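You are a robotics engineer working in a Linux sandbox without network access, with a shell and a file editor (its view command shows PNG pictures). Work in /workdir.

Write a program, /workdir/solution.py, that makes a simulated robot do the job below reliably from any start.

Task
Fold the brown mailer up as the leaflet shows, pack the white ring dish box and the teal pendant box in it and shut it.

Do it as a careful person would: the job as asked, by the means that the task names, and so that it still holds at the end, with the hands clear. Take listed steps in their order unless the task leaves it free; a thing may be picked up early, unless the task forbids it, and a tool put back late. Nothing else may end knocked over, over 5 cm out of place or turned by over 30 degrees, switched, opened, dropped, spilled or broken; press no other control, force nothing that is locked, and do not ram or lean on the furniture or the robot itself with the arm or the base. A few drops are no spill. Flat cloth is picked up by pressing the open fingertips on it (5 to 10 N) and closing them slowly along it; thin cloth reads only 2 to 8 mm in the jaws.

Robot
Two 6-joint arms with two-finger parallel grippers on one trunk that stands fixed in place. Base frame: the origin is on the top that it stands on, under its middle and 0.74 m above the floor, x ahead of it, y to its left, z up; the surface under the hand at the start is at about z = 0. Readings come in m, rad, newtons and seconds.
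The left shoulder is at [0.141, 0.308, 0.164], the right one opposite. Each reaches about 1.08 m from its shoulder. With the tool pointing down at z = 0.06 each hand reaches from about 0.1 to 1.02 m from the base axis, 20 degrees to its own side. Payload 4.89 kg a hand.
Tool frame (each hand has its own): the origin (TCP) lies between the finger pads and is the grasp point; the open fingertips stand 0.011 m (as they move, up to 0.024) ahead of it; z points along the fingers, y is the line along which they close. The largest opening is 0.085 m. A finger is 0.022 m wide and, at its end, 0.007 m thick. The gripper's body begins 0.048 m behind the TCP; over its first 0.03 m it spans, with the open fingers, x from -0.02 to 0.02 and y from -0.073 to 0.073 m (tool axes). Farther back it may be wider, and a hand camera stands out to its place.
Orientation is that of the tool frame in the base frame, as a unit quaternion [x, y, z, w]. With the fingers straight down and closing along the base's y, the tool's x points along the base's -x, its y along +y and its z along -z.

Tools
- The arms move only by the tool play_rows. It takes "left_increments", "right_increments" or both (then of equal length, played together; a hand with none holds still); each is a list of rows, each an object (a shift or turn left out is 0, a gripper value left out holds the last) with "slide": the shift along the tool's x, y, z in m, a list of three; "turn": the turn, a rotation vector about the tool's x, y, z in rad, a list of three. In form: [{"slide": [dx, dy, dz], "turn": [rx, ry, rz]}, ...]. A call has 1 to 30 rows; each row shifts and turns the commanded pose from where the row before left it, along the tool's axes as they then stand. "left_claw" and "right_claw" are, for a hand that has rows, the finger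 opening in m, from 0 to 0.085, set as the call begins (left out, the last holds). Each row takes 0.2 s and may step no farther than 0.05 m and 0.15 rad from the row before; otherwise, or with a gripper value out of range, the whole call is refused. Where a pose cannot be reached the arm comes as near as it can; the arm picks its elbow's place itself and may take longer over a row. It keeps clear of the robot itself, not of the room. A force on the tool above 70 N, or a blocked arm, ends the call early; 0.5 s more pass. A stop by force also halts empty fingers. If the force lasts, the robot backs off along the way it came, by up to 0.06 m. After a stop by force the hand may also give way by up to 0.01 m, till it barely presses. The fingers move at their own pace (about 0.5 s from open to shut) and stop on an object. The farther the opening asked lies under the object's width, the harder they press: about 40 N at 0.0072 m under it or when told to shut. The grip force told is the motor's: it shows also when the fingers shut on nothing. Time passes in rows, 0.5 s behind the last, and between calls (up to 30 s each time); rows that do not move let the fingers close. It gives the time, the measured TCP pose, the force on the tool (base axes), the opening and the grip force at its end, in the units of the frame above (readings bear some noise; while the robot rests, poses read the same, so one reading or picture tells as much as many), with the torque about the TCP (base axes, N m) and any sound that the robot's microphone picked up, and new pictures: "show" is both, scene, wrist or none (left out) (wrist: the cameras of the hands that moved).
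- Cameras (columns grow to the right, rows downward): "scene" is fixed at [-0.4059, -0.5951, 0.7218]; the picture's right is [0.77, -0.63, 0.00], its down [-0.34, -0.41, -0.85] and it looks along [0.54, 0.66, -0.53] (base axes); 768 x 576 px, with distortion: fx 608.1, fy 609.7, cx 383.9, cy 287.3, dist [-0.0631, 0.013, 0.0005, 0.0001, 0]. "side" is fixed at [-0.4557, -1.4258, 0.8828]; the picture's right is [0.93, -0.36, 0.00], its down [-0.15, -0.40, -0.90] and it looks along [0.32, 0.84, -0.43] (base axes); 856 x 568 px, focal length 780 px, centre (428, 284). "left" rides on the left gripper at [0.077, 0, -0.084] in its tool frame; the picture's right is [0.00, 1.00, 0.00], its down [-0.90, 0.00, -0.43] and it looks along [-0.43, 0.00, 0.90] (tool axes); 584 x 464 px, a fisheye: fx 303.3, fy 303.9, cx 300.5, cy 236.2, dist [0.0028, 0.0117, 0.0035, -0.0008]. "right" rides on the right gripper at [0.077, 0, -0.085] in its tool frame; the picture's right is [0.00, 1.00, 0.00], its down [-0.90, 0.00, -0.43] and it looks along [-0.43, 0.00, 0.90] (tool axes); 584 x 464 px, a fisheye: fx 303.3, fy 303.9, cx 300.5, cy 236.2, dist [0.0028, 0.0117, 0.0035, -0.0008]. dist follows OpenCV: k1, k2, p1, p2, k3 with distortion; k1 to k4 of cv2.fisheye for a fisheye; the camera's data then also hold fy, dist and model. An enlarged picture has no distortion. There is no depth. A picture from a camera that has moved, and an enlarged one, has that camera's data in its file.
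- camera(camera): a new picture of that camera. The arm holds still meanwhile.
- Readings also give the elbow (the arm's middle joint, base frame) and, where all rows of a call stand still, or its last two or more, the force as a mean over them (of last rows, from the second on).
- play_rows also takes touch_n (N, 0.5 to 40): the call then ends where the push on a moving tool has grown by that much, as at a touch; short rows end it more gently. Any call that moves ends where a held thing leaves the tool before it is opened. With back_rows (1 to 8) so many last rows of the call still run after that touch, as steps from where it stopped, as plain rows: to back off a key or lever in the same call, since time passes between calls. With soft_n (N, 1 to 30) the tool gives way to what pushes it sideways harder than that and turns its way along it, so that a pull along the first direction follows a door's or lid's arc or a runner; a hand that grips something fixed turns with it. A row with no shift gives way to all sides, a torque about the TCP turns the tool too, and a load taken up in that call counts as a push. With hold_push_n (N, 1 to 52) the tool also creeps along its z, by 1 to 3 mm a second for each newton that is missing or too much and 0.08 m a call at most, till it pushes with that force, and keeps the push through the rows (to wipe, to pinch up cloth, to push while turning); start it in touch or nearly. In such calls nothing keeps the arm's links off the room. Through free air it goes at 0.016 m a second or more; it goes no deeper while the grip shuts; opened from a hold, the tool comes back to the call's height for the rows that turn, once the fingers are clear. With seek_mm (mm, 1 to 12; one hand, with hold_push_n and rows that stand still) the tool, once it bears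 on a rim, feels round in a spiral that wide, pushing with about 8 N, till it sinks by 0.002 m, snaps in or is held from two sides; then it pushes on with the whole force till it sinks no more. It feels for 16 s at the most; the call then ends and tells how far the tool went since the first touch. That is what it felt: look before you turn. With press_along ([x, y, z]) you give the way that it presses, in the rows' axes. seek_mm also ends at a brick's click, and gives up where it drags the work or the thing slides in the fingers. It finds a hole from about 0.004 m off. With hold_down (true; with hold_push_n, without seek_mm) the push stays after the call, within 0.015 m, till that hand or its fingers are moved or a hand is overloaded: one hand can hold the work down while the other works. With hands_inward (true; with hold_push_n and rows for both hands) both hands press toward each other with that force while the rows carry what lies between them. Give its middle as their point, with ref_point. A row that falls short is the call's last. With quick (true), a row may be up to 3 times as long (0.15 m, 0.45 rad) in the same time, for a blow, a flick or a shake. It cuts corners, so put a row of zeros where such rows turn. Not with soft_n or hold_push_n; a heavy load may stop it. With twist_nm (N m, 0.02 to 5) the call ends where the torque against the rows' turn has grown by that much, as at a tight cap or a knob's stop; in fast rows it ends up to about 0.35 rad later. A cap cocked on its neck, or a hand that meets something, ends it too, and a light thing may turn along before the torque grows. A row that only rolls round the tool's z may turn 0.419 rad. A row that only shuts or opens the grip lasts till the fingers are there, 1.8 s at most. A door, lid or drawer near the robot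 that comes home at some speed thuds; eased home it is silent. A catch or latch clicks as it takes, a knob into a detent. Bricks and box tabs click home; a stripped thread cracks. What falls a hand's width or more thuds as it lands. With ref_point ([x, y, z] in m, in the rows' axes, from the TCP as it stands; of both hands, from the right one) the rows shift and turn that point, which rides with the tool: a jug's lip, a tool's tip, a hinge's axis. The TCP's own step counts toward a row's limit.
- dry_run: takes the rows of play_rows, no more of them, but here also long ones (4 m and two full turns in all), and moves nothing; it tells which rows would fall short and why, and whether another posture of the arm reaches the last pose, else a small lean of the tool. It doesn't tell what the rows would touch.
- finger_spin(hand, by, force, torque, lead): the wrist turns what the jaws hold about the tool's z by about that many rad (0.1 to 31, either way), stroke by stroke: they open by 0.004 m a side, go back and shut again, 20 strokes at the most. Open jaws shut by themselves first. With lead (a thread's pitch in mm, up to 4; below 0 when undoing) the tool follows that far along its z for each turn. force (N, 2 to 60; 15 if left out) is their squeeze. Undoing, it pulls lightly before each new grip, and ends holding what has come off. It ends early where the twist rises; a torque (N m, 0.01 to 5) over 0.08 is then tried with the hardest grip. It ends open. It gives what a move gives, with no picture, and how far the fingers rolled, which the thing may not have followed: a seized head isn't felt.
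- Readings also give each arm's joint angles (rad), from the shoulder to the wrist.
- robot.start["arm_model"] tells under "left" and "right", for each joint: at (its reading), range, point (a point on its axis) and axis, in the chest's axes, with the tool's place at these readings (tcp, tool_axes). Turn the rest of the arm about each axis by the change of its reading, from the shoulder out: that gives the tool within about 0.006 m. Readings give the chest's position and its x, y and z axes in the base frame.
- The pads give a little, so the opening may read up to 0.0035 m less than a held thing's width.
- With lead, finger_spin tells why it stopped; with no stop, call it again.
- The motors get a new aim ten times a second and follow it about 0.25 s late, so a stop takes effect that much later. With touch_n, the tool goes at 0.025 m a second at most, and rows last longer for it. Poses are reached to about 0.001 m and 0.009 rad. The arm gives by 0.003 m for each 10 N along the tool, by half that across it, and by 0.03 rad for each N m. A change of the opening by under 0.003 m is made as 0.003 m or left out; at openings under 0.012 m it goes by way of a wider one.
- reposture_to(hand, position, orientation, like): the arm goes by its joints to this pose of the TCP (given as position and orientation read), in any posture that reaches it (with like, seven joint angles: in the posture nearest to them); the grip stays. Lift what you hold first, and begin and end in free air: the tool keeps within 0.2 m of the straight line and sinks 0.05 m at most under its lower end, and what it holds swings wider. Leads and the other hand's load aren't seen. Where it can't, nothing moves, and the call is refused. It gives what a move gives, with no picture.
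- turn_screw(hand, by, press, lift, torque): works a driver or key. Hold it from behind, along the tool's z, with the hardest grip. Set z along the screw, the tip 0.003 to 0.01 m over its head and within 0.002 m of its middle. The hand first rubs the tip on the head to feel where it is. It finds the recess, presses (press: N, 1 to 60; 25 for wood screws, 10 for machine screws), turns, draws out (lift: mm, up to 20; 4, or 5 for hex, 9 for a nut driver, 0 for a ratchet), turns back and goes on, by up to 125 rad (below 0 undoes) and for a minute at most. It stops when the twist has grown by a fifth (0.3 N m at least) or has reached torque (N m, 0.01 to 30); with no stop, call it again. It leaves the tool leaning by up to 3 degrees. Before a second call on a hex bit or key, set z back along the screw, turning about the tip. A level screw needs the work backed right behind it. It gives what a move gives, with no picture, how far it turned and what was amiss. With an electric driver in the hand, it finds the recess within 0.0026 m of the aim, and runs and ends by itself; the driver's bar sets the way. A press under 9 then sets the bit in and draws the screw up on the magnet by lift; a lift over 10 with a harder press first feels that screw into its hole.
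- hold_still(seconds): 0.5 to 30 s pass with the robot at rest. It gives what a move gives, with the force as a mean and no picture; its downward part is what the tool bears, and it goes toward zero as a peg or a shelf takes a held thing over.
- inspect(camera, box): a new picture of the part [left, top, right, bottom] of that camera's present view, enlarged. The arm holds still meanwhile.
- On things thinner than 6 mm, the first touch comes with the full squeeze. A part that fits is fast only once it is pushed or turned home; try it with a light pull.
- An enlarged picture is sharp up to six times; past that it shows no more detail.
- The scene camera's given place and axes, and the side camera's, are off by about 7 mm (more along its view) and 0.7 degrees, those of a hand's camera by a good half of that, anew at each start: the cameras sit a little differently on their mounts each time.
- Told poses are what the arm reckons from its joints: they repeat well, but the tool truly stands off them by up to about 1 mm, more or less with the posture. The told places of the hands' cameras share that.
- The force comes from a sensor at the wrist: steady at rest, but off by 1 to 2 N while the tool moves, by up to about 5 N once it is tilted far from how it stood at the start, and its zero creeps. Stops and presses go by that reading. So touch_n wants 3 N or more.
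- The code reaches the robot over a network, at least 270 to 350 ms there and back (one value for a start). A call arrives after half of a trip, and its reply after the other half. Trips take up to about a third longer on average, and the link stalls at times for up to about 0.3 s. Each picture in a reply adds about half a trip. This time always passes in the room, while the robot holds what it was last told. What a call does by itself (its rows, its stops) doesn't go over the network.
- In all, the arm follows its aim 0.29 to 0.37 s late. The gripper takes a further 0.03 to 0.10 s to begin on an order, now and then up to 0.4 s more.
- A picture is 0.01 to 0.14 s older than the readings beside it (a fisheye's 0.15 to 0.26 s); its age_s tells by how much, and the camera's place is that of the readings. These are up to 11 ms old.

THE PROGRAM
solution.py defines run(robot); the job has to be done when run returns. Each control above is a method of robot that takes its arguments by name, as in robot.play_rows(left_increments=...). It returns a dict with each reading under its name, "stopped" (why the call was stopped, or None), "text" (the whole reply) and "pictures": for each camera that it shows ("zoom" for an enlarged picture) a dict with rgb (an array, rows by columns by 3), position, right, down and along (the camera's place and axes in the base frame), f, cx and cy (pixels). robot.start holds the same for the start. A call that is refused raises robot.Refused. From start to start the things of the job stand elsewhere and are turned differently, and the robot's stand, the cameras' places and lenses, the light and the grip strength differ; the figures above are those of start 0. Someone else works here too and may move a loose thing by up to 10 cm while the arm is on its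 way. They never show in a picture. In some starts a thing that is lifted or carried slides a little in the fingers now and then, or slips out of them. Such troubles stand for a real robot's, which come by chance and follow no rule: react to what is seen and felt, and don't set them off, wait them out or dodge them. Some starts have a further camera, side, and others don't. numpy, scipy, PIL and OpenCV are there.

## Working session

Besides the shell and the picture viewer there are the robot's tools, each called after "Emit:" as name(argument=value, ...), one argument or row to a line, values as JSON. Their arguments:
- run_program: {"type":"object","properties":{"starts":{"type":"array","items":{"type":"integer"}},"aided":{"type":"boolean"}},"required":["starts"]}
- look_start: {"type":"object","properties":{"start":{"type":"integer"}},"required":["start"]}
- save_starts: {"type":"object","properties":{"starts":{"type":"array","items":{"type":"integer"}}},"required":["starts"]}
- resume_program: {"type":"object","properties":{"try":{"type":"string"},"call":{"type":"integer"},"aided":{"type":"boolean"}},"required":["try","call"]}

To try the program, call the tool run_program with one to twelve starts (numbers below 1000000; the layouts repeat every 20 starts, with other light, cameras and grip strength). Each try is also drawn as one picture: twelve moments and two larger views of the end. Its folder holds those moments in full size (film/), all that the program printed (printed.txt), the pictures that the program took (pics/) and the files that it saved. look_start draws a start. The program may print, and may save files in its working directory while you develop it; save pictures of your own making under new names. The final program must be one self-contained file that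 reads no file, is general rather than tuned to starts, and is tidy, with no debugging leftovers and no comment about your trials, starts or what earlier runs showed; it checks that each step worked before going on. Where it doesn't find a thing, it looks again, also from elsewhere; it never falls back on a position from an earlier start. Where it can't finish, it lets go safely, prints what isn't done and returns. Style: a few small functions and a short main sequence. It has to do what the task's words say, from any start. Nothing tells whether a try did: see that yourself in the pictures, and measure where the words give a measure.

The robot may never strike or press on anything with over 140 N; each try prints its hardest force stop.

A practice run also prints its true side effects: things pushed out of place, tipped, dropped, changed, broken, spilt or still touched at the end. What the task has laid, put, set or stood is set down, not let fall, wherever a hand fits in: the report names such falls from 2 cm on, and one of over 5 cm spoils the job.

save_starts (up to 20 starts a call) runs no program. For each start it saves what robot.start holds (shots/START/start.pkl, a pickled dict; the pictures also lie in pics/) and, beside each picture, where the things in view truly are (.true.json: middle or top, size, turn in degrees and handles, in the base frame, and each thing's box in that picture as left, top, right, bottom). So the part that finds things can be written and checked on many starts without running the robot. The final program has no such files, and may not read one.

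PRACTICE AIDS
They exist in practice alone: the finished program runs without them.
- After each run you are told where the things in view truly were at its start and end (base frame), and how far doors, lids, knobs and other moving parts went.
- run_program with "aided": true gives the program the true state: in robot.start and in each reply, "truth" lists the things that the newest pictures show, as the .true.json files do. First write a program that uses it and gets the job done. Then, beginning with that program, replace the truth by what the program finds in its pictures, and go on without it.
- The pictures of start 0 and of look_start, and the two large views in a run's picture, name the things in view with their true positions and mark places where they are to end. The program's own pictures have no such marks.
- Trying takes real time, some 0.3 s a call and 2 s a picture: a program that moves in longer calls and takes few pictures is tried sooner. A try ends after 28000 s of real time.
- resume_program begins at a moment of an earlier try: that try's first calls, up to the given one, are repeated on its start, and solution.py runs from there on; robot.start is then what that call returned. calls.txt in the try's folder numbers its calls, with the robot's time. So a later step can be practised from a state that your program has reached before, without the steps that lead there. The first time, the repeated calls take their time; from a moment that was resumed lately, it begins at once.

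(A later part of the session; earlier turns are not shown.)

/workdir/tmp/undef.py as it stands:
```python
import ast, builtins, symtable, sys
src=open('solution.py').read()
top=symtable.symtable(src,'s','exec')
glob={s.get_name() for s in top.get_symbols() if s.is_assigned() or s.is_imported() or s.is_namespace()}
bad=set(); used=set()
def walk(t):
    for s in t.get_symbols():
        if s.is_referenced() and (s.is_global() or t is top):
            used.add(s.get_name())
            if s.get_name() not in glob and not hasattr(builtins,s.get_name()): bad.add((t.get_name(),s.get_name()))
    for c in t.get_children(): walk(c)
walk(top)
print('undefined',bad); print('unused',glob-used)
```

```bash
cd /workdir && cat dev/steps.py | sed -n 1,420p
```

```text
# Laying the work out

def attempt(trouble, step, *args):
    """Repeats a step till its own check is satisfied."""
    if not any(step(*args) for _ in range(5)):
        raise Failed(trouble)


def survey(arms, scene):
    """find the mailer and the two boxes"""
    arms.go({h: [(np.append(p[:2], 0.38), R)] for h, (p, R) in arms.aim.items()})
    arms.go({h: [mirrored(h, *SURVEYS[0][0])] for h in HANDS})
    pictures = scene.search(("card", *BOXES), HANDS)
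    scene.side = 1 if scene.places["card"][1] > 0 else -1
    scene.chart(pictures)


def staging(scene):
    """Where the flat blank is laid so that both hands reach its end flaps, short of the leaflet."""
    if scene.leaflet.axes[0, 1] < 0:
        return np.array((0.24, 0.09 * scene.side, 90 + 90 * scene.side))
    frame = Frame(0, 0.15 * scene.side, -90 - 30 * scene.side)
    return frame.place + (min(scene.spare(frame.point([(u, TUCK_V + TUCK + 36, 0) for u in (-60, 60)])), 0.08), 0, 0)


def station(scene, side):
    """Where the mailer lies while one of its ends is folded; side 0 is the middle."""
    return np.array((np.clip(scene.spare([(0.085, 0, 0)]), 0.2 if side else 0.21, 0.215), 0.117 * side, -90))


def tow_path(scene, frame):
    """The way from the staging place round the trunk to the first station."""
    x, y, yaw = frame.place
    return frame.glide((max(x, 0.15), y, yaw), (0.19, y, -90), station(scene, -scene.side) + (0.02, 0, 0))


def near(frame, place, distance):
    return np.hypot(*(frame.place - place)[:2]) < distance and abs(wrap(frame.place[2] - place[2])) < 300 * distance


# Taking and moving the boxes

LEANS = ((0, 0), (-15, 0), (15, 0), (-30, 0), (30, 0), (0, -11), (0, 11))
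AJAR = 0.072


def grip(colour, place, lift=0, lean=(0, 0)):
    """The pose that holds a box by its long sides, `lift` mm over the table."""
    _, width, height = BOXES[colour]
    return Frame(*place).pose((0, 0, lift + height - 11), 0, lean, opening=width / 1000)


def hand_at(place):
    return "left" if place[1] > 0 else "right"


def best_grip(arms, colour, place, hands, leans=LEANS[:1]):
    """The roomiest way to take a box: its clearance, the hand, the box's place as turned to suit it, and the lean."""
    def merit(way):
        room, hand, _, lean = way
        return min(room, 0.025) + room / 100 - np.abs(lean) @ (1, 2) / 4000 + 0.012 * (hand == hand_at(place))

    turned = [place + (0, 0, turn) for turn in range(0, 360, 180 if colour == "white" else 90)]
    ways = [(min(arms.room(**{hand: (grip(colour, p, lift, lean), AJAR)}) for lift in (0, 55)), hand, p, lean)
            for hand, p, lean in product(hands, turned, leans)]
    return max(ways, key=merit)


def pick_up(arms, scene, colour, hands, leans=LEANS[:1]):
    """Takes a box once it is seen to lie right between the fingers. Gives the hand and its lean."""
    for _ in range(8):
        room, hand, place, lean = best_grip(arms, colour, scene.places[colour], hands, leans)
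        if room < 0:
            break
        arms.rest(*set(hands) - {hand})
        hover = grip(colour, place, 55, lean)
        arms.travel(hand, hover, height=0.11, claw=AJAR)
        if not scene.find(colour, scene.shoot(hand)):
            scene.search([colour], [hand, *set(hands) - {hand}])
        elif np.hypot(*(scene.places[colour] - place)[:2]) < 0.01:
            place = np.append(scene.places[colour][:2], place[2] + wrap(4 * (scene.places[colour][2] - place[2])) / 4)
            low = grip(colour, place, 0, lean)
            arms.move(hand, grip(colour, place, 25, lean), low)
            if match(scene.shoot(hand), box_slabs(colour, place), colour, 14) > 0.75:
                arms.loads[hand] = colour
                arms.move(hand, low, low, claw=BOXES[colour][1] / 1000 - 0.008)
                return hand, lean
            arms.move(hand, hover)
    raise Missed(f"the {colour} box cannot be reached")


def spare_cells(scene, colour):
    """Where a box is out of the way of the blank, of the hands that fold it and of the other box."""
    frame, first, (other,) = scene.frame(), staging(scene), set(BOXES) - {colour}
    taken = scene.slabs(other, scene.places[other])
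    for f in [frame, *frame.glide(first)]:
        taken += mailer_slabs(f.place, {})
    for f in tow_path(scene, frame.at(first)):
        taken += mailer_slabs(f.place, {"back": 60})
    for f in (frame.at(station(scene, side)) for side in (1, -1)):
        taken += mailer_slabs(f.place, {"back": 60}) + [f.point(slab(oblong(580, -15, 15), 1))]
    return ~grown(footprint(taken), 0.08 / CELL) & ~grown(~scene.table, 0.06 / CELL) & (abs(GRID[..., 1]) > 0.15)


def out_of_the_way(arms, scene, colour):
    place = scene.places[colour]
    apart = np.linalg.norm(GRID[spare_cells(scene, colour)][:, :2] - place[:2], axis=1).min(initial=1)
    return apart < 0.01 and best_grip(arms, colour, place, [hand_at(place)])[0] > 0.015


def within_reach(arms, scene, colour):
    """Tells whether the nearer hand can take a box upright, clear of the folded mailer and of the other box."""
    place, (other,) = scene.places[colour], set(BOXES) - {colour}
    apart = [np.hypot(*(place - scene.places[thing])[:2]) for thing in ("card", other)]
    return apart[0] > 0.16 and apart[1] > 0.1 and best_grip(arms, colour, place, [hand_at(place)])[0] > 0


def spare_spot(arms, scene, colour, hand, lean):
    """The nearest place out of the way where this hand can set a box down and an upright hand can fetch it later."""
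    cells = GRID[::3, ::3, :2][spare_cells(scene, colour)[::3, ::3]]
    for cell in sorted(cells, key=lambda c: np.hypot(*(c - scene.places[colour][:2]))):
        for place in (np.append(cell, yaw) for yaw in (90 * np.sign(cell[1]), 180, 0)):
            handy = best_grip(arms, colour, place, [hand_at(place)])[0] > 0.025
            if handy and arms.room(**{hand: (grip(colour, place, 30, lean), OPEN)}) > 0.02:
                return place
    raise Failed(f"there is no spare spot for the {colour} box")


def park_box(arms, scene, colour):
    """Sets a box down on a spare spot. Tells whether it is then seen to lie out of the way."""
    with suppress(Missed):
        hand, lean = pick_up(arms, scene, colour, HANDS, LEANS)
        goal = spare_spot(arms, scene, colour, hand, lean)
        arms.move(hand, shifted(arms.aim[hand], z=0.03))
        arms.travel(hand, grip(colour, goal, 30, lean), grip(colour, goal, 6, lean), height=0.052)
        arms.move(hand, grip(colour, goal, 0, lean), step=0.003)
    hand, arms.loads = min(HANDS, key=lambda h: arms.aim[h][0][2]), {}
    arms.move(hand, arms.aim[hand], claw=AJAR)
    arms.move(hand, shifted(arms.aim[hand], z=0.06))
    return scene.find(colour, scene.shoot(hand)) and out_of_the_way(arms, scene, colour)


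def clear_boxes(arms, scene):
    """move the boxes out of the way"""
    for colour in BOXES:
        if not out_of_the_way(arms, scene, colour):
            attempt(f"the {colour} box is still in the way", park_box, arms, scene, colour)
    arms.rest(*HANDS)


# Bringing the blank between the hands

HANGING, TRAIL = {"base": 14.5, "back": 27.5, "lid": 2, "tuck": 46}, 0.028


def swing(hinge, out, up, angle, radius):
    """A point on the outer face of a flap that has turned from `out` toward `up`."""
    out, up = np.array(out, float), np.array(up, float)
    return np.array(hinge) + radius * (cos(angle) * out + sin(angle) * up) + CARD / 2 * (sin(angle) * out - cos(angle) * up)


def press(frame, u, v, heading, lean, depth, opening=0.0):
    """Fingertips aimed `depth` mm under the top of the flat card."""
    low = np.abs(tool(heading, lean)[2, :2]) @ [11, 7.5 + 500 * opening]
    return frame.pose((u, v, CARD - depth + low), heading, lean, opening=opening)


class Bend:
    """One way to bend an end flap of the flat blank up: how the working hand stands and where the other holds the blank."""

    def __init__(self, flap, side, along, lean, heading, away):
        _, (_, out), crease, _ = PANELS[flap]
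        self.flap, self.side, self.out, self.length = flap, side, np.array([0, out, 0]), TUCK if flap == "tuck" else WALL
        self.hinge, self.heading, self.lean = np.array([along, out * crease, 1.2]), heading, (lean, 6 * out)
        self.corner = ([11 * np.sign(lean), 25 * out, 0] @ tool(heading))[:2]
        self.spot = along, out * (crease - 92), -90 * out, (away[0], -out * away[1])
        self.holder, self.worker = HANDS[::side]
        self.slid = 0.0

    def hold(self, frame, depth):
        return press(frame, *self.spot, depth)

    def edge(self, frame, angle, beyond, under=0):
        """The open hand's outer finger `beyond` mm off the edge of the flap as it stands at this angle."""
        p = swing(self.hinge, self.out, UP, angle, self.length + beyond) - under * (UP + 0.1 * self.out)
        return frame.pose(p, self.heading, self.lean, self.corner, 0.05)

    def pinch(self, frame, opening=0.0):
        return frame.pose(self.hinge + 27 * (UP + 0.1 * self.out), self.heading, self.lean, opening=opening)

    def pull(self, frame, angle, taut=0):
        """The pinch on the tuck flap when the back wall and the lid stand at this angle."""
        lean, reach = 6 - angle / 8, WALL + LID + taut
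        p = self.hinge[0], BASE_V + reach * cos(angle) + 27 * sin(lean), 28 + self.slid + reach * sin(angle)
        return frame.pose(p, 0, (self.lean[0], lean))

    def catch(self, scene):
        """The fingers on both sides of the tuck flap of a lid that stands off the table."""
        p = spot(scene.angles, "tuck", self.hinge[0], TUCK_V + 40) - (0, 0, 12)
        return scene.frame().pose(p, 0, (self.lean[0], 0))

    def merit(self, arms, scene, goal, enough=0.02):
        """The arms' clearance while they bend the flap and drag it to the goal; with enough of it, an upright hand wins."""
        frame = scene.frame(self.side)
        holding, leaving = self.hold(frame, 0), mirrored(self.holder, 0.45, 0.48, 0.36, 180)
        both = [arms.room(**{self.holder: (hold, 0), self.worker: (work, 0.05)})
                for hold, work in product((holding, leaving), (self.edge(frame, 0, 7), self.pinch(frame, 0.05)))]
        room = min(both + [arms.room(**{self.worker: (self.pinch(f), 0)}) for f in frame.glide(goal, steps=3)])
        return min(room, enough) + room / 50 - abs(self.lean[0]) / 2500


def ear_room(frames, angles):
    """How far the front ears would stay from the robot at these places of the blank and angles of its front wall."""
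    return min(gap(raised(f.place, {"front": angle}), np.vstack([POLE, FEET])) for f, angle in product(frames, angles))


def bends(flap, sides=(1, -1), headings=(0, 180)):
    spots = (-34, 0, 34) if flap == "tuck" else (-50, -25, 25, 50)
    aways = ((0, 22), (0, 32), (-20, 18), (20, 18), (-30, 0), (30, 0))
    return [Bend(flap, *choice) for choice in product(sides, spots, (0, -14, 14), headings, aways)]


def lift_edge(arms, scene, bend, angle):
    """Presses a finger against the edge of a flap and takes it up by friction. Tells whether the edge came along."""
    frame, hand = scene.frame(bend.side), bend.worker
    out = frame.axes @ bend.out
    arms.move(hand, bend.edge(frame, angle, 7, 1.5), bend.edge(frame, angle, -7, 1.2), step=CREEP)
    arms.push(hand, -out, 22)
    felt, strain = arms.pose(hand)[0] - bend.edge(frame, angle, 0)[0], arms.aim[hand][0] - arms.pose(hand)[0]
    frame = frame.at(frame.place + felt @ out * out)
    arms.move(hand, *[bend.edge(frame, a, 1000 * strain @ out) for a in np.arange(angle + 4, 53, 4)])
    lifted = arms.force(hand) @ out > 5
    arms.move(hand, bend.edge(frame, 50, 6), bend.edge(frame, 28, 8), step=0.015)
    scene.expect({bend.flap: 20 if lifted else angle}, frame.place)
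    return lifted


def pinched(arms, hand):
    return 0.0015 < arms.width(hand) < 0.006


def pinch_flap(arms, scene, bend):
    """Holds the blank down, bends a flap upright and pinches it. Tells whether the card is in the fingers."""
    frame, angle = scene.frame(bend.side), scene.angles.get(bend.flap, 0)
    hovers = (bend.holder, bend.hold(frame, -40), 0), (bend.worker, bend.edge(frame, angle, 7, -45), 0.05)
    for hand, pose, claw in hovers[::bend.side * scene.side]:
        arms.travel(hand, pose, height=0.1, claw=claw)
    if not (scene.look(HANDS) and near(frame, scene.places["card"], 0.012)):
        return False
    frame, angle = scene.frame(bend.side), max(scene.angles.get(bend.flap, 0), 0)
    arms.go({bend.holder: [bend.hold(frame, -6)], bend.worker: [bend.edge(frame, angle, 7, -15)]})
    arms.move(bend.holder, bend.hold(frame, 13), step=CREEP)
    arms.push(bend.holder, DOWN, 45)
    if angle < 18:
        if not lift_edge(arms, scene, bend, angle):
            return False
        frame, angle = scene.frame(bend.side), 18
    arms.move(bend.worker, bend.edge(frame, angle, 4, 13), step=0.015)
    arms.move(bend.worker, *[bend.edge(frame, a, -2, 13) for a in np.arange(angle + 2, 63, 6)], bend.pinch(frame, 0.05))
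    arms.move(bend.worker, *[bend.pinch(frame)] * 3, claw=0)
    return pinched(arms, bend.worker)


def start_over(arms, scene):
    """Lets the blank go and finds it anew."""
    let_go(arms, 0.09)
    arms.rest(*HANDS[::-scene.side])
    scene.measure(scene.search(["card"], HANDS), scene.angles)


def drag_blank(arms, scene):
    """Drags the blank to its staging place by a flap. Done when it lies there with its front wall creased."""
    goal, creased = staging(scene), {flap for flap, angle in scene.angles.items() if angle > 15}
    choices = bends("front") + ([] if "tuck" in creased else bends("tuck"))
    ears = min(ear_room([scene.frame()], (20, 35, 55, 85)), ear_room(scene.frame().glide(goal), [85]) + 0.012)
    bend = max(choices, key=lambda b: b.merit(arms, scene, goal, min(ears, 0.02) if b.flap == "front" else 0.013))
    if not pinch_flap(arms, scene, bend):
        start_over(arms, scene)
        return False
    *way, frame = scene.frame(bend.side).glide(goal + 0.016 * rot(z=goal[2]) @ bend.out)
    arms.drag(bend.worker, [bend.pinch(f) for f in way + [frame]])
    easing = [bend.edge(frame, angle, 0, 13) for angle in (60, 48, 36)]
    arms.move(bend.worker, *[bend.pinch(frame)] * 2, *easing, bend.edge(frame, 36, 0, -35), claw=0.05)
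    scene.expect({}, goal)
    if not scene.look([bend.worker], {bend.flap: 44}):
        start_over(arms, scene)
    arms.rest(bend.worker, bend.holder)
    return scene.angles.get("front", 0) > 15 and near(scene.frame(), goal, 0.025)


def on_side_flap(frame, depth):
    return press(frame, -140, 0, 180, (-30, 0), depth, OPEN)


def raise_lid(arms, scene):
    """Pinches the tuck flap and pulls the lid up by it while the other hand holds the base down. Gives the bend if it holds."""
    bend = max(bends("tuck", [scene.side], [0]), key=lambda b: b.merit(arms, scene, scene.places["card"]))
    if not pinch_flap(arms, scene, bend):
        return None
    frame = scene.frame()
    arms.travel(bend.holder, frame.pose((0, -20, 110), 180), height=0.1)
    frame = frame.at(frame.place + (np.clip(0.15 - frame.place[0], 0, 0.06), 0, 0))
    hold = partial(press, frame, 40, -20, 180, (0, -5))
    arms.move(bend.worker, bend.pull(frame, 0), step=0.025)
    arms.move(bend.holder, hold(-60), hold(-5))
    arms.move(bend.holder, hold(7), step=CREEP)
    arms.move(bend.worker, *[bend.pull(frame, a, a / 30) for a in range(6, 67, 6)], bend.pull(frame, 57))
    arms.move(bend.holder, hold(-70))
    scene.expect({"back": 55, "tuck": 35}, frame.place)
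    return bend


def catch_lid(arms, scene):
    """Pinches the tuck flap of a raised lid that has left the fingers. Gives the bend if it holds."""
    def room(bend):
        return arms.room(**{bend.worker: (bend.catch(scene), 0.034)})

    bend = max(bends("tuck", [scene.side], [0]), key=lambda b: min(room(b), 0.01) - (abs(b.hinge[0]) + abs(b.lean[0])) / 9000)
    if room(bend) < -0.005:
        raise Failed("the tuck flap lies too near the leaflet")
    pinch = bend.catch(scene)
    arms.travel(bend.worker, shifted(pinch, z=0.06), pinch, height=0.19, claw=0.034)
    arms.move(bend.worker, *[pinch] * 3, claw=0)
    scene.expect({}, scene.places["card"] + TRAIL * scene.frame().axes[:, 1])
    return bend if pinched(arms, bend.worker) else None


def take_up_slack(arms, scene, bend, frame):
    """Raises the hand by as much as the tuck flap is seen to have slid in the fingers. Tells whether the blank still hangs there."""
    scene.expect(HANGING, frame.place - (TRAIL, 0, 0))
    arms.travel(bend.holder, on_side_flap(scene.frame(), -90), height=0.12, claw=OPEN)
    for _ in range(4):
        if not (pinched(arms, bend.worker) and scene.look([bend.holder])):
            break
        slack = (spot(HANGING, "lid", 0, TUCK_V) - spot(scene.angles, "lid", 0, TUCK_V))[2]
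        if slack < 4:
            return True
        bend.slid += slack
        arms.move(bend.worker, bend.pull(frame, 57), step=CREEP)
    return False


def crease_back_wall(arms, scene, bend, frame):
    """Holds the towed blank down by a side flap, swings the taut lid past upright and lets it go. Tells whether it stays up."""
    arms.move(bend.holder, on_side_flap(scene.frame(), -15))
    arms.move(bend.holder, on_side_flap(scene.frame(), 12), step=CREEP)
    for arc in (range(64, 114, 7), range(104, 57, -9)):
        arms.move(bend.worker, *[bend.pull(frame, a, (a - 54) / 2.8) for a in arc])
    slack = bend.pull(frame, 58)
    arms.move(bend.worker, slack, slack, shifted(slack, z=0.06), claw=0.04)
    return check(arms, scene, scene.side, {"base": 1, "back": 47, "lid": 6, "tuck": 16})["back"] > 36


def tow_blank(arms, scene):
    """Tows the blank to the first station by its raised lid. Tells whether it arrived and its back wall could be creased."""
    bend = catch_lid(arms, scene) if scene.angles.get("back", 0) > 10 else raise_lid(arms, scene)
    if bend:
        *way, frame = tow_path(scene, scene.frame())
        arms.drag(bend.worker, [bend.pull(f, 57) for f in way + [frame]])
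        if pinched(arms, bend.worker) and take_up_slack(arms, scene, bend, frame) and crease_back_wall(arms, scene, bend, frame):
            return True
        scene.expect({**HANGING, "base": 0})
    start_over(arms, scene)
    return False


def bring_blank(arms, scene):
    """bring the blank between the hands"""
    attempt("the blank could not be dragged into place", drag_blank, arms, scene)
    attempt("the blank could not be towed between the hands", tow_blank, arms, scene)


# Folding

VIEWS = (((165, 60, 215), -90, (10, 0)), ((150, 35, 175), 90, (10, 15)))


def check(arms, scene, side, expected, views=VIEWS):
    """Looks at the mailer over one end, if need be from a second place, and gives its crease angles."""
    frame = scene.frame(side)
    for view in views:
        scene.expect(expected)
        arms.travel(frame.worker, frame.pose(*view), height=0.13, claw=0)
        if scene.look([frame.worker], expected):
            return scene.angles
    raise Failed("the mailer does not look as it should")


def of(side, name):
    """The name of a panel at this end of the mailer."""
    return name + ("+" if side > 0 else "-")


def shove(hinge, out, angle, length, reach):
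    """Where a fingertip stands that pushes a flap over: behind its edge, past upright on its face."""
    if angle > 90:
        return swing(hinge, out, UP, angle, reach)
    u, v, z = swing(hinge, out, UP, angle, length)
    return np.array([u, v, np.clip(z - 15, 2, hinge[2] + reach)])


def fold_back_wall(arms, scene):
    """Pushes the back wall far past upright by the lid and holds it, so that it springs back to upright."""
    frame = scene.frame()

    def at(angle):
        reach = np.interp(angle, (110, 134, 146), (115, 95, 58))
        return frame.pose(shove((5, BASE_V, 1.5), (0, 1, 0), angle, WALL + LID + 3, reach), -90, (0, 8), (11, 0))

    farthest = max(spot(scene.angles, "tuck", 0, v)[1] for v in (TUCK_V, TUCK_V + TUCK))
    behind = frame.pose((5, farthest + 14, 130), -90, (0, 2), (11, 0))
    arms.travel(frame.worker, shifted(behind, z=0.1), behind, height=0.24, claw=0)
    arms.move(frame.worker, *map(at, (62, 75, 90, 100, 110, 122, 134, 140, 146)), step=0.02)
    arms.wait(20)
    arms.move(frame.worker, *map(at, (134, 122, 110, 90, 68)))
    return check(arms, scene, frame.side, {"back": 85, "lid": 6, "tuck": 16})["back"] > 78
```

```bash
cd /workdir && cat dev/steps.py | sed -n 420,740p
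```

```text
def fold_front_wall(arms, scene):
    """Pushes the front wall far past upright and holds it, so that it springs back to upright."""
    frame = scene.frame()

    def at(angle):
        return frame.pose(shove((25, -BASE_V, 1.5), (0, -1, 0), angle, WALL, 45), -90, corner=(-11, 0))

    before = frame.pose((25, -BASE_V - WALL * cos(scene.angles["front"]) - 7, 10), -90, corner=(-11, 0))
    arms.travel(frame.worker, shifted(before, z=0.1), before, height=0.13)
    arms.move(frame.worker, *map(at, (45, 60, 75, 90, 104, 118, 131, 144)), step=0.01)
    arms.wait(20)
    arms.move(frame.worker, *map(at, (130, 110, 90, 65)), shifted(at(65), z=0.05))
    return check(arms, scene, frame.side, {"front": 85})["front"] > 78


def fold_walls(arms, scene):
    """fold the front and back walls up"""
    attempt("the back wall does not stay up", fold_back_wall, arms, scene)
    attempt("the front wall does not stay up", fold_front_wall, arms, scene)


def fold_ear(arms, scene, side, end):
    """Sweeps the back (end 1) or front (end -1) ear round till it lies against its wall."""
    frame, name = scene.frame(side), of(side, "back ear" if end > 0 else "front ear")

    def at(angle, radius=34, z=5):
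        if end > 0:
            outward = np.interp(angle, (90, 165), (47, 36)) - 0.4 * (radius - 34)
            heading, lean = -90, (outward, np.interp(angle, (20, 165), (-2, -20)))
            z = max(z, np.interp(angle, (-17, -4), (32, 5)))
        else:
            heading, lean = np.interp(angle, (50, 100), (-70, -90)), (27, 0)
        R = tool(heading, lean)
        corner = np.clip(-4 * ([sin(angle), end * cos(angle), 0] @ R)[:2], -1, 1) * (11, 7.5)
        low = z + np.abs(R[2, :2]) @ (11, 7.5) + R[2, :2] @ corner
        return frame.pose(swing((EAR_U, end * BASE_V, low), (1, 0, 0), (0, -end, 0), angle, radius), heading, lean, corner)

    first = np.clip(scene.angles[name] - 12, -40, -12)
    arms.travel(frame.worker, at(first / 2, 70, 70), at(first, 68, 8), height=0.14, claw=0)
    arms.move(frame.worker, *map(at, (first - 8, *range(-5, 161, 15))), step=0.012)
    arms.wait(4)
    arms.move(frame.worker, *map(at, range(140, 50, -20)), at(30, 72), at(20, 80, 70))
    return check(arms, scene, side, {name: 90, "back" if end > 0 else "front": 80})[name] > 75


def square_wall(arms, scene, side, wall):
    """Pushes a wall that leans out upright again: the front one by its corner, the back one by the lid's wing."""
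    if scene.angles[wall] < 83:
        frame = scene.frame(side)
        u, z, far, close, corner = (112, 120, 105, 43, 11) if wall == "back" else (76, 45, -74, -50, -11)
        before, after = (frame.pose((u, v, z), -90, (20, 2), (corner, 0)) for v in (far, close))
        aside = before[0] + frame.axes @ (0.045, 0, 0.03), before[1]
        arms.travel(frame.worker, aside, before, height=0.13)
        arms.move(frame.worker, after, after, before, aside, step=0.015)
        check(arms, scene, side, {wall: 85})
    return scene.angles[wall] > 78


def raise_side(arms, scene, side):
    """Lifts a side flap by its edge, which creases the outer wall at its foot and at its top."""
    frame = scene.frame(side)

    def edge(angle, beyond, under=0):
        p = swing((BASE_U, -3, 1.2), (1, 0, 0), UP, angle, (EDGE_U - BASE_U) * cos(min(0.85 * angle, 22)) + beyond)
        return frame.pose(p - np.array([0.1, 0, 1]) * under, -90, (np.interp(angle, (55, 95), (6, 20)), 0), (0, -25), 0.05)

    arms.travel(frame.worker, edge(0, 7, -40), edge(0, 7, -15), claw=0.05)
    arms.move(frame.worker, edge(0, 7, 1), edge(0, -3, 1), step=CREEP)
    into = -3 - np.clip((10 - arms.force(frame.worker) @ frame.axes[:, 0]) / 2.5, -3, 5)
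    arc = *range(2, 27, 2), *range(30, 51, 4), *range(55, 101, 5)
    arms.move(frame.worker, edge(0, into, 1), *[edge(a, into) for a in arc])
    arms.move(frame.worker, *[edge(a, 0) for a in range(90, 49, -10)], edge(50, 0, -40))
    return check(arms, scene, side, {of(side, "outer"): 40, of(side, "top"): 15, of(side, "inner"): 5})[of(side, "outer")] > 22


def on_side(frame, z=35, u=85):
    return frame.pose((u, -6, z), -90)


def astride(frame, opening, z):
    """One finger against the outer wall, the other over the base."""
    return frame.pose((BASE_U + 2.5, -6, z), -90, corner=(0, -500 * opening), opening=opening)


def roll_side(arms, frame):
    """Rolls the inner wall over the ears till the fingers stand astride both walls."""
    def push(outer, top, inner, lean=20, away=0, rise=0):
        tip = np.interp(outer + top + inner + lean, (170, 190), (27.5, 20))
        p = spot({"outer+": outer, "top+": top, "inner+": inner}, "inner+", INNER_U + tip + 6, -6)
        return frame.pose(p + (away, 0, rise), -90, (lean, 0), (0, tip), 0.04)

    approach = push(30, 20, 0, 10, 40, 70), push(30, 20, 0, 14, 40), push(30, 20, 0, 20, 10)
    arms.travel(frame.worker, *approach, height=0.15, claw=0.04)
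    way = (50, 30, 5), (70, 45, 8), (90, 55, 10), (90, 70, 12), (90, 85, 18)
    arms.move(frame.worker, *starmap(push, way), astride(frame, 0.04, 28), step=0.01)
    arms.move(frame.worker, astride(frame, 0.031, 24), astride(frame, 0.031, 15), claw=0.031)


def seat_tabs(arms, frame):
    """Pinches the walls together, easing the tabs over the base, and slides down them with a light grip till the tabs click."""
    hand = frame.worker
    arms.move(hand, astride(frame, 0.022, 13), claw=0.022)
    arms.move(hand, astride(frame, 0.012, 18), astride(frame, 0.012, 24), step=0.004, claw=0)
    if arms.width(hand) < 0.012:
        arms.move(hand, astride(frame, 0.009, 5), step=0.004, claw=0.005 if arms.last[hand + "_gripper_force"] > 32 else None)
        arms.push(hand, DOWN, 42)
        arms.move(hand, *[arms.aim[hand]] * 5)
        arms.move(hand, arms.pose(hand))
    return arms.clicks > 0


def lock_side(arms, scene, side):
    """Rolls a side wall over, seats its tabs in their slots and presses its top flat."""
    frame, arms.clicks = scene.frame(side), 0
    roll_side(arms, frame)
    attempt("the tabs of a side wall do not click home", seat_tabs, arms, frame)
    arms.move(frame.worker, on_side(frame, 25), on_side(frame, 25), on_side(frame, 78), claw=0.03)
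    arms.move(frame.worker, *[on_side(frame, z, 83) for z in (78, 72, 56, 56, 75)], claw=0, step=CREEP)
    if check(arms, scene, side, {of(side, name): 90 for name in ("outer", "top", "inner")})[of(side, "outer")] < 80:
        raise Failed("a side wall does not stay up")


def fold_side(arms, scene, side):
    """Folds one end of the mailer: both ears in, the outer wall up, the inner wall over."""
    check(arms, scene, side, {of(side, "back ear"): -5, of(side, "front ear"): -5})
    for end in (1, -1):
        attempt("an ear does not stay in", fold_ear, arms, scene, side, end)
    for wall in ("front", "back"):
        attempt(f"the {wall} wall leans out", square_wall, arms, scene, side, wall)
    attempt("a side wall could not be raised", raise_side, arms, scene, side)
    lock_side(arms, scene, side)


def tow(arms, scene, side, goal):
    """Slides the mailer to a station by its pinched side wall, which the hand goes on holding down."""
    *way, frame = scene.frame(side).glide(goal)
    arms.move(frame.worker, *map(on_side, way + [frame]), on_side(frame, 30), step=0.025)
    scene.expect({}, goal)


def fold_sides(arms, scene):
    """fold the ears in and roll the side walls over them"""
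    side = -scene.side
    frame = scene.frame(side)
    on_base = partial(press, frame, -58, -15, -90, (0, 0))
    arms.travel(frame.holder, on_base(-90), on_base(-6), height=0.11)
    arms.move(frame.holder, on_base(12), step=CREEP)
    arms.move(frame.worker, shifted(arms.aim[frame.worker], z=0.025), shifted(arms.aim[frame.worker], y=-0.04 * side, z=0.08))
    fold_side(arms, scene, side)
    frame = scene.frame(side)
    arms.travel(frame.worker, on_side(frame, 85), on_side(frame), height=0.11, claw=0.035)
    arms.move(frame.holder, on_base(-90), frame.pose((-100, -30, 150), -90))
    arms.move(frame.worker, *[on_side(frame)] * 3, claw=0)
    tow(arms, scene, side, station(scene, -side))
    fold_side(arms, scene, -side)
    arms.move(frame.holder, shifted(arms.aim[frame.holder], y=0.117 * side))
    tow(arms, scene, side, station(scene, 0))
    scene.holder = frame.worker


def fold_wing(arms, scene, side):
    """Sweeps a wing of the upright lid round till it nearly lies against the lid."""
    frame, lid_v = scene.frame(side), spot(scene.angles, "lid", 0, 165)[1] + 6

    def at(angle, radius=38, give=1):
        lean = (28, np.interp(angle, (30, 150), (2, -18)))
        corner = np.clip(-4 * ([sin(angle), cos(angle), 0] @ tool(-90, lean))[:2], -1, 1) * (11, 7.5)
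        hinge = (WING_U, lid_v + give * np.interp(angle, (0, 20, 100, 170), (0, -9, 0, 10)), 113)
        return frame.pose(swing(hinge, (1, 0, 0), (0, -1, 0), angle, radius), -90, lean, corner)

    arms.travel(frame.worker, at(-14, 80), height=0.13, claw=0)
    arms.move(frame.worker, *map(at, (-25, 0, 20, *range(40, 161, 15))), step=0.012)
    arms.wait(5)
    arms.move(frame.worker, *[at(a, give=0) for a in range(150, 50, -20)], at(30, 80, 0))
    return check(arms, scene, side, {of(side, "wing"): 100, "lid": 8})[of(side, "wing")] > 90


def release(arms, scene):
    """Takes the hand that holds the mailer off its side wall."""
    if scene.holder:
        hand, scene.holder = scene.holder, None
        held, outward = arms.aim[hand], np.sign(ARM_BASE[hand][1])
        away = shifted(held, z=0.045), shifted(held, x=-0.02, y=0.09 * outward, z=0.075)
        arms.move(hand, held, held, *away, claw=min(max(arms.width(hand), 0.03), OPEN))


def hold_top(arms, scene, hand):
    """Lets this hand take a fresh hold of the mailer, with open fingers on the top of its side wall, and the other let go."""
    frame = scene.frame(1 if hand == "right" else -1)
    over, onto = (frame.pose((81, 0, z), 0, (20, 0), (-11, 0), OPEN) for z in (76, 55))
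    if scene.holder != hand:
        arms.travel(hand, frame.pose((135, -20, 110), 0, (15, 0)), over, height=0.13, claw=OPEN)
    arms.move(hand, over, onto, step=CREEP)
    if scene.holder != hand:
        release(arms, scene)
    scene.holder = hand


def fold_wings(arms, scene):
    """fold the lid's wings in"""
    check(arms, scene, scene.side, {})
    attempt("a wing does not stay in", fold_wing, arms, scene, scene.side)
    hold_top(arms, scene, scene.frame().worker)
    check(arms, scene, -scene.side, {})
    attempt("a wing does not stay in", fold_wing, arms, scene, -scene.side)


# Packing and shutting

def put_in(arms, scene, colour, frame, floor):
    """Brings a box in over the front wall, past the lid's wing, and sets it down `floor` mm over the table."""
    hand = frame.worker

    def at(u, v, lift):
        return grip(colour, (*frame.point((u, v, 0))[:2], bearing(frame.axes[:, 0])), lift)

    with suppress(Missed):
        pick_up(arms, scene, colour, [hand])
        arms.move(hand, shifted(arms.aim[hand], z=0.03))
        arms.travel(hand, at(190, -40, 30), at(150, -62, 80), at(0, -62, 78), at(0, 0, 72), at(0, 0, 40), height=0.052)
        for lift in range(floor + 12, floor - 1, -4):
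            if arms.force(hand)[2] < 8:
                arms.move(hand, at(0, 0, lift), step=0.008)
    here, arms.loads = shifted(arms.pose(hand), z=0.002), {}
    arms.move(hand, here, here, claw=BOXES[colour][1] / 1000 + 0.005)
    if np.hypot(*(here[0] - frame.origin)[:2]) < 0.15:
        arms.move(hand, (np.append(here[0][:2], at(0, 0, 65)[0][2]), here[1]), at(0, -62, 68), at(150, -62, 78), step=0.02)


def pack_box(arms, scene, colour, floor):
    """Packs a box with the nearer hand while the other holds the mailer. Tells whether it is seen to lie inside."""
    if not within_reach(arms, scene, colour):
        release(arms, scene)
        arms.rest(*HANDS)
        attempt(f"the {colour} box cannot be reached", park_box, arms, scene, colour)
    hand = hand_at(scene.places[colour])
    side = 1 if hand == "right" else -1
    hold_top(arms, scene, OTHER[hand])
    check(arms, scene, side, {})
    put_in(arms, scene, colour, scene.frame(side), floor)
    check(arms, scene, side, {"lid": 8})
    if scene.holds(hand, colour, floor):
        scene.places[colour] = scene.places["card"]
        return True
    release(arms, scene)
    arms.rest(*HANDS)
    scene.search([colour], HANDS)
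    return False


def pack_boxes(arms, scene):
    """pack the white box and the teal box"""
    attempt("the white box is not in the mailer", pack_box, arms, scene, "white", 3)
    attempt("the teal box is not in the mailer", pack_box, arms, scene, "teal", 23)


def tuck_lid(arms, scene, side):
    """Folds the tuck flap over with one fingertip, steers it in behind the front wall and presses the lid home."""
    frame, back, tuck = scene.frame(side), scene.angles["back"], scene.angles["tuck"]
    hand, lid = frame.worker, back + scene.angles["lid"]

    def at(lid, tuck):
        v, corner = (TUCK_V + TUCK, 5) if lid + tuck < 175 else (TUCK_V + TUCK - 16, -11)
        return frame.pose(spot({"back": back, "lid": lid - back, "tuck": tuck}, "tuck", 5, v), -90, (0, 5), (corner, 0))

    def push(lid):
        return frame.pose(spot({"back": back, "lid": lid - back}, "lid", 5, TUCK_V - 12), -90, corner=(11, 0))

    arms.travel(hand, shifted(at(lid, tuck), z=0.03), shifted(at(lid, tuck), z=0.005), height=0.27, claw=0)
    for way in (((lid, tuck), (lid + 3, 25), (lid + 6, 40), (94, 55), (98, 70), (104, 85)),
                ((116, 88), (128, 88), (140, 86), (150, 83), (160, 77), (170, 66)),
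                ((160, 82), (150, 90), (140, 97), (139, 109)), ((143, 110), (148, 110), (152, 108), (156, 106))):
        arms.move(hand, *starmap(at, way), step=0.01)
    away = arms.aim[hand][0] + frame.axes @ (0, -0.012, 0), arms.aim[hand][1]
    arms.move(hand, away, shifted(away, z=0.06), push(145))
    arms.move(hand, *map(push, (156, 162, 168, 174, 180, 185)), step=0.008)
    arms.wait(5)
    arms.move(hand, push(176), shifted(push(180), z=0.08))
    angles = check(arms, scene, side, {"back": 90, "lid": 91, "tuck": 88}, VIEWS[::-1])
    return angles["back"] + angles["lid"] > 174


def shut_mailer(arms, scene):
    """shut the mailer"""
    attempt("the lid does not stay shut", tuck_lid, arms, scene, 1 if scene.holder == "left" else -1)


# The job

def let_go(arms, height):
    """Sets down what is carried, opens the fingers and lifts both hands clear."""
    for hand in HANDS:
        with suppress(Failed):
            if arms.loads.pop(hand, None):
                arms.move(hand, (np.append(arms.aim[hand][0][:2], 0.025), arms.aim[hand][1]), touch_n=6)
        with suppress(Failed):
            p, R = arms.aim[hand]
            arms.move(hand, (p, R), (p, R), (np.append(p[:2], max(p[2], height)), R), claw=min(arms.width(hand) + 0.03, OPEN))


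STEPS = (survey, clear_boxes, bring_blank, fold_walls, fold_sides, fold_wings, pack_boxes, shut_mailer)


def run(robot):
    arms = Arms(robot)
    scene, to_do = Scene(arms), list(STEPS)
    try:
        while to_do:
            to_do[0](arms, scene)
            to_do.pop(0)
    except (Failed, robot.Refused) as trouble:
        print(f"Stopped: {trouble}. Not done: {'; '.join(step.__doc__ for step in to_do)}.")
    let_go(arms, 0.26)
```

```bash
cd /workdir && diff dev/good053/steps.py dev/steps.py | head -120; for s in 160 162 164; do echo == $s; tail -12 runs/058_start$s/notes.txt | cut -c1-260; done
```

```text
154a155,157
> HANGING, TRAIL = {"base": 14.5, "back": 27.5, "lid": 2, "tuck": 46}, 0.028
> 
> 
176a180
>         self.slid = 0.0
192c196
<         p = self.hinge[0], BASE_V + reach * cos(angle) + 27 * sin(lean), 28 + reach * sin(angle)
---
>         p = self.hinge[0], BASE_V + reach * cos(angle) + 27 * sin(lean), 28 + self.slid + reach * sin(angle)
194a199,203
>     def catch(self, scene):
>         """The fingers on both sides of the tuck flap of a lid that stands off the table."""
>         p = spot(scene.angles, "tuck", self.hinge[0], TUCK_V + 40) - (0, 0, 12)
>         return scene.frame().pose(p, 0, (self.lean[0], 0))
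> 
230a240,243
> def pinched(arms, hand):
>     return 0.0015 < arms.width(hand) < 0.006
> 
> 
250c263
<     return 0.0015 < arms.width(bend.worker) < 0.006
---
>     return pinched(arms, bend.worker)
284,285c297,301
< def raise_lid(arms, scene, bend):
<     """Pulls the lid up by the pinched tuck flap while the other hand holds the base down."""
---
> def raise_lid(arms, scene):
>     """Pinches the tuck flap and pulls the lid up by it while the other hand holds the base down. Gives the bend if it holds."""
>     bend = max(bends("tuck", [scene.side], [0]), key=lambda b: b.merit(arms, scene, scene.places["card"]))
>     if not pinch_flap(arms, scene, bend):
>         return None
295a312
>     return bend
298,299c315,332
< def crease_back_wall(arms, scene, bend, frame):
<     """Holds the towed blank down by a side flap, swings the lid past upright and lets it go."""
---
> def catch_lid(arms, scene):
>     """Pinches the tuck flap of a raised lid that has left the fingers. Gives the bend if it holds."""
>     def room(bend):
>         return arms.room(**{bend.worker: (bend.catch(scene), 0.034)})
> 
>     bend = max(bends("tuck", [scene.side], [0]), key=lambda b: min(room(b), 0.01) - (abs(b.hinge[0]) + abs(b.lean[0])) / 9000)
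>     if room(bend) < -0.005:
>         raise Failed("the tuck flap lies too near the leaflet")
>     pinch = bend.catch(scene)
>     arms.travel(bend.worker, shifted(pinch, z=0.06), pinch, height=0.19, claw=0.034)
>     arms.move(bend.worker, *[pinch] * 3, claw=0)
>     scene.expect({}, scene.places["card"] + TRAIL * scene.frame().axes[:, 1])
>     return bend if pinched(arms, bend.worker) else None
> 
> 
> def take_up_slack(arms, scene, bend, frame):
>     """Raises the hand by as much as the tuck flap is seen to have slid in the fingers. Tells whether the blank still hangs there."""
>     scene.expect(HANGING, frame.place - (TRAIL, 0, 0))
301,302c334,346
<     if not scene.look([bend.holder], {"base": 14, "back": 29, "lid": 3, "tuck": 46}):
<         raise Failed("the blank did not come along to the station")
---
>     for _ in range(4):
>         if not (pinched(arms, bend.worker) and scene.look([bend.holder])):
>             break
>         slack = (spot(HANGING, "lid", 0, TUCK_V) - spot(scene.angles, "lid", 0, TUCK_V))[2]
>         if slack < 4:
>             return True
>         bend.slid += slack
>         arms.move(bend.worker, bend.pull(frame, 57), step=CREEP)
>     return False
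> 
> 
> def crease_back_wall(arms, scene, bend, frame):
>     """Holds the towed blank down by a side flap, swings the taut lid past upright and lets it go. Tells whether it stays up."""
306c350
<         arms.move(bend.worker, *[bend.pull(frame, a, (a - 50) / 5) for a in arc])
---
>         arms.move(bend.worker, *[bend.pull(frame, a, (a - 54) / 2.8) for a in arc])
309,310c353
<     if check(arms, scene, scene.side, {"base": 1, "back": 47, "lid": 6, "tuck": 16})["back"] < 25:
<         raise Failed("the back wall took no crease")
---
>     return check(arms, scene, scene.side, {"base": 1, "back": 47, "lid": 6, "tuck": 16})["back"] > 36
314,324c357,366
<     """Tows the blank to the first station by its raised lid. Tells whether the tuck flap could be gripped for that."""
<     bend = max(bends("tuck", [scene.side], [0]), key=lambda b: b.merit(arms, scene, scene.places["card"]))
<     if not pinch_flap(arms, scene, bend):
<         start_over(arms, scene)
<         return False
<     raise_lid(arms, scene, bend)
<     way = tow_path(scene, scene.frame())
<     arms.drag(bend.worker, [bend.pull(frame, 57) for frame in way])
<     scene.expect({}, way[-1].place - (0.026, 0, 0))
<     crease_back_wall(arms, scene, bend, way[-1])
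<     return True
---
>     """Tows the blank to the first station by its raised lid. Tells whether it arrived and its back wall could be creased."""
>     bend = catch_lid(arms, scene) if scene.angles.get("back", 0) > 10 else raise_lid(arms, scene)
>     if bend:
>         *way, frame = tow_path(scene, scene.frame())
>         arms.drag(bend.worker, [bend.pull(f, 57) for f in way + [frame]])
>         if pinched(arms, bend.worker) and take_up_slack(arms, scene, bend, frame) and crease_back_wall(arms, scene, bend, frame):
>             return True
>         scene.expect({**HANGING, "base": 0})
>     start_over(arms, scene)
>     return False
330c372
<     attempt("the tuck flap could not be gripped", tow_blank, arms, scene)
---
>     attempt("the blank could not be towed between the hands", tow_blank, arms, scene)
== 160
#110 fold_back_wall:1168 t=291.8 l[0,-3,35]w86.0 r[1,1,7]w0.0 lbe=-17.2 rbe=-17.2
#111 _play:153 t=293.9 l[-1,-6,33]w86.0 R[0,0,0]w0.0 B=85.1 M=(0.194,-0.12,0.003,-91.0,1) lbe=-6.2 low=-2.9 rbe=-5.9
#112 _play:153 t=296.0 l[-1,-6,33]w86.0 R[0,0,0]w0.0 
   LOOK fold_back_wall:1170 True [-2.3 -0.8  0.3] B:82/85 L:5/1 T:14/16 rbe:0/-6 lbe:0/-6
#114 _play:153 t=300.0 l[-1,-6,33]w86.0 R[0,0,1]w0.0 
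#115 _play:153 t=304.1 l[0,-6,33]w86.0 R[-7,1,6]w0.0 F=139.3 M=(0.194,-0.12,0.002,-91.0,0) lfe=-10.5 low=-0.2 rfe=-4.1
#116 fold_front_wall:1183 t=324.9 l[0,-5,33]w86.0 r[-4,2,6]w0.0 M=(0.195,-0.12,0.002,-90.0,0) rfe=-6.9
#117 _play:153 t=327.1 l[1,-5,33]w86.0 R[0,0,0]w0.0 F=83.2 M=(0.195,-0.119,0.003,-90.0,1) lfe=-1.4 low=-2.8 rfe=-0.9
#118 _play:153 t=329.9 l[0,-5,33]w86.0 R[0,0,0]w0.0 
   LOOK fold_front_wall:1185 True [-1.7 -1.6 -0.3] F:84/83 rbe:0/-6 lbe:0/-6
#120 _play:153 t=333.1 L[1,0,-2]w85.1 r[0,0,0]w0.0 M=(0.194,-0.118,0.003,-90.0,1)
#121 _play:153 t=334.9 l[1,0,-2]w85.1 R[0,0,0]w29.9 
== 162
#103 fold_back_wall:1168 t=300.8 l[-2,-2,35]w85.6 r[1,1,6]w0.0 B=143.1 lbe=-14.5 rbe=-14.5
#104 _play:153 t=303.1 l[-3,-4,35]w85.6 R[-1,0,0]w0.0 B=84.6 lbe=-1.4 rbe=-0.6
#105 _play:153 t=305.4 l[-2,-4,35]w85.6 R[0,1,0]w0.0 
   LOOK fold_back_wall:1170 True [-0.8 -1.7 -0.2] B:84/84 L:2/1 T:15/15 lfe:0/-7
#107 _play:153 t=309.5 l[-2,-4,34]w85.6 R[0,0,0]w0.0 
#108 _play:153 t=313.8 l[-1,-5,34]w85.6 R[-6,0,6]w0.0 F=139.8 M=(0.21,-0.119,0.002,-90.0,0) lfe=-12.2 rfe=-4.3
#109 fold_front_wall:1183 t=334.7 l[-1,-3,36]w85.6 r[-3,0,4]w0.0 rfe=-9.3
#110 _play:153 t=337.1 l[-1,-3,35]w85.6 R[0,0,0]w0.0 F=83.9 rfe=-0.8
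#111 _play:153 t=340.0 l[-2,-2,37]w86.0 R[0,0,0]w0.0 
   LOOK fold_front_wall:1185 True [-0.1 -1.2  0. ] F:85/84 lfe:0/-11
#113 _play:153 t=343.5 L[0,1,0]w84.8 r[0,1,0]w0.0 M=(0.209,-0.118,0.002,-90.0,0)
#114 _play:153 t=345.4 l[0,1,0]w84.8 R[0,1,0]w30.0 
== 164
#179 fold_back_wall:1168 t=479.6 l[-3,-1,37]w86.1 r[-3,2,10]w0.0 B=145.4 lbe=-21.3 rbe=-21.3
#180 _play:153 t=481.8 l[-5,-2,36]w86.1 R[-1,1,0]w0.0 B=86.4 lbe=-8.9 rbe=-8.9
#181 _play:153 t=484.0 l[-5,-2,37]w86.1 R[1,0,0]w0.0 
   LOOK fold_back_wall:1170 True [-1.7  0.5  0.4] F:52/46 B:85/86 L:1/2 T:17/16 rbe:0/-9 lbe:0/-9
#183 _play:153 t=488.3 l[-5,-1,36]w86.1 R[0,0,1]w0.0 
#184 _play:153 t=492.5 l[-4,-1,36]w86.1 R[-6,0,7]w0.0 F=138.8 lfe=-4.5 rfe=-3.3
#185 fold_front_wall:1183 t=513.4 l[-4,-1,36]w86.1 r[-3,0,5]w0.0 M=(0.211,-0.12,0.002,-90.0,0) lfe=-6.8 rfe=-6.8
#186 _play:153 t=515.6 l[-4,-1,36]w86.1 R[0,1,0]w0.0 F=83.2 lfe=-0.9 rfe=-0.9
#187 _play:153 t=518.6 l[-4,-2,36]w86.1 R[0,1,0]w0.0 
   LOOK fold_front_wall:1185 True [ 0.1 -0.7  0.5] F:84/83 rbe:0/-9 lbe:0/-9
#189 _play:153 t=522.0 L[-2,2,1]w85.1 r[-1,1,0]w0.0 M=(0.211,-0.12,0.002,-89.0,0)
#190 _play:153 t=524.0 l[-2,2,0]w85.1 R[0,1,0]w30.1 
```

```bash
cd /workdir && grep -n "take_up_slack" -A14 runs/058_start160/notes.txt | cut -c1-230 | head -40; echo; grep -n "take_up_slack" -A12 runs/058_start162/notes.txt | cut -c1-230 | head -30
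```

```text
94:   LOOK take_up_slack:1087 True [ 1.4 -0.2  0.4] rbe:0/-6
95-#101 _play:153 t=250.4 L[2,-1,1]w85.1 r[-1,1,-1]w2.8 B=33.9 M=(0.192,-0.118,0.016,-90.0,9) liw=2.6 low=-6.4 lwt=2.9
96-#102 _play:153 t=252.6 L[-1,-1,36]w85.6 r[-3,3,-4]w2.8 B=44.0 M=(0.194,-0.117,0.02,-90.0,1) T=43.0 low=-18.9 lwt=18.2
97-#103 _play:153 t=255.1 l[0,-1,36]w85.6 R[3,1,-2]w2.8 B=102.8 L=5.9 M=(0.194,-0.118,0.016,-91.0,0) T=-10.2 low=-15.0 lwt=14.9
98-#104 _play:153 t=257.3 l[-1,-1,36]w85.6 R[-4,2,-4]w2.8 B=46.6 L=2.8 M=(0.194,-0.117,0.021,-91.0,0) T=40.7 low=-19.2 lwt=18.8
99-#105 _play:153 t=259.0 l[-1,-2,36]w85.6 R[0,0,-1]w40.0 M=(0.194,-0.12,0.003,-91.0,1) T=16.5 low=-4.3 lwt=4.5
100-#106 _play:153 t=262.4 l[-1,-2,36]w86.0 R[0,0,0]w0.0 
101-   LOOK crease_back_wall:1105 True [-1.7 -0.8  0.4] B:45/47 L:2/1 T:18/16
102-== STAGE fold_walls 107
103-#108 _play:153 t=265.9 l[0,-2,35]w86.0 R[1,0,0]w0.0 
104-#109 _play:153 t=270.9 l[-1,-4,35]w86.0 R[-1,0,15]w0.0 B=142.0 M=(0.194,-0.12,0.002,-91.0,0) lbe=-10.7 low=-0.2 rbe=-9.2
105-#110 fold_back_wall:1168 t=291.8 l[0,-3,35]w86.0 r[1,1,7]w0.0 lbe=-17.2 rbe=-17.2
106-#111 _play:153 t=293.9 l[-1,-6,33]w86.0 R[0,0,0]w0.0 B=85.1 M=(0.194,-0.12,0.003,-91.0,1) lbe=-6.2 low=-2.9 rbe=-5.9
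107-#112 _play:153 t=296.0 l[-1,-6,33]w86.0 R[0,0,0]w0.0 
108-   LOOK fold_back_wall:1170 True [-2.3 -0.8  0.3] B:82/85 L:5/1 T:14/16 rbe:0/-6 lbe:0/-6

87:   LOOK take_up_slack:1087 True [-0.5 -0.3 -0.4] T:46/52
88-#92 _play:153 t=255.9 l[0,1,1]w84.8 R[0,0,-1]w2.8 B=28.0 M=(0.204,-0.116,0.015,-90.0,13) T=47.9
89:   LOOK take_up_slack:1087 True [ 0.7 -0.8 -0.3] lfe:0/-6
90-#94 _play:153 t=258.4 L[1,0,3]w85.2 r[-1,1,-2]w2.8 B=32.9 M=(0.205,-0.117,0.016,-90.0,9) low=-5.2 lwt=2.4
91-#95 _play:153 t=260.6 L[-3,-2,35]w85.6 r[-3,2,-4]w2.8 B=43.9 M=(0.209,-0.117,0.018,-90.0,0) T=43.1 low=-15.7 lwt=15.6
92-#96 _play:153 t=263.3 l[-2,-3,34]w85.6 R[3,-1,-3]w3.2 B=102.8 L=6.0 M=(0.209,-0.118,0.014,-90.0,0) T=-10.7 low=-12.0 lwt=12.2
93-#97 _play:153 t=265.6 l[-2,-3,35]w85.6 R[-5,1,-4]w2.8 B=46.4 L=2.8 M=(0.209,-0.116,0.019,-90.0,0) T=41.3 low=-16.8 lwt=16.7
94-#98 _play:153 t=267.4 l[-1,-2,35]w85.6 R[0,0,0]w40.0 M=(0.209,-0.119,0.002,-90.0,0) T=16.4 low=-1.3 lwt=2.3
95-#99 _play:153 t=271.0 l[-1,-2,35]w85.6 R[0,1,0]w0.0 
96-   LOOK crease_back_wall:1105 True [-0.6 -1.5  0. ] B:45/46 L:1/1 T:17/16 lfe:0/-7
97-== STAGE fold_walls 100
98-#101 _play:153 t=274.8 l[-1,-1,36]w85.6 R[0,0,0]w0.0 
99-#102 _play:153 t=279.9 l[-2,0,35]w85.6 R[-5,0,16]w0.0 B=141.0 lbe=-9.0 rbe=-6.8
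100-#103 fold_back_wall:1168 t=300.8 l[-2,-2,35]w85.6 r[1,1,6]w0.0 B=143.1 lbe=-14.5 rbe=-14.5
101-#104 _play:153 t=303.1 l[-3,-4,35]w85.6 R[-1,0,0]w0.0 B=84.6 lbe=-1.4 rbe=-0.6
```

```bash
cd /workdir && ./mk -f && python tmp/undef.py; wc solution.py; grep -n "truth\|open(\|pickle\|print(" solution.py
```

```text
undefined set()
unused {'_', 'run'}
 1485  9329 72154 solution.py
574:def footprint(slabs, origin=GRID[0, 0, :2], size=GRID.shape[:2]):
587:        rims = bands(footprint(slabs_at((0, 0, yaw)), -half * CELL, (2 * half + 1,) * 2), 4)
704:        self.table = grown(bare, 2) | grown(footprint(sum((self.slabs(*known) for known in self.places.items()), [])), 8)
856:    return ~grown(footprint(taken), 0.08 / CELL) & ~grown(~scene.table, 0.06 / CELL) & (abs(GRID[..., 1]) > 0.15)
1484:        print(f"Stopped: {trouble}. Not done: {'; '.join(step.__doc__ for step in to_do)}.")
```

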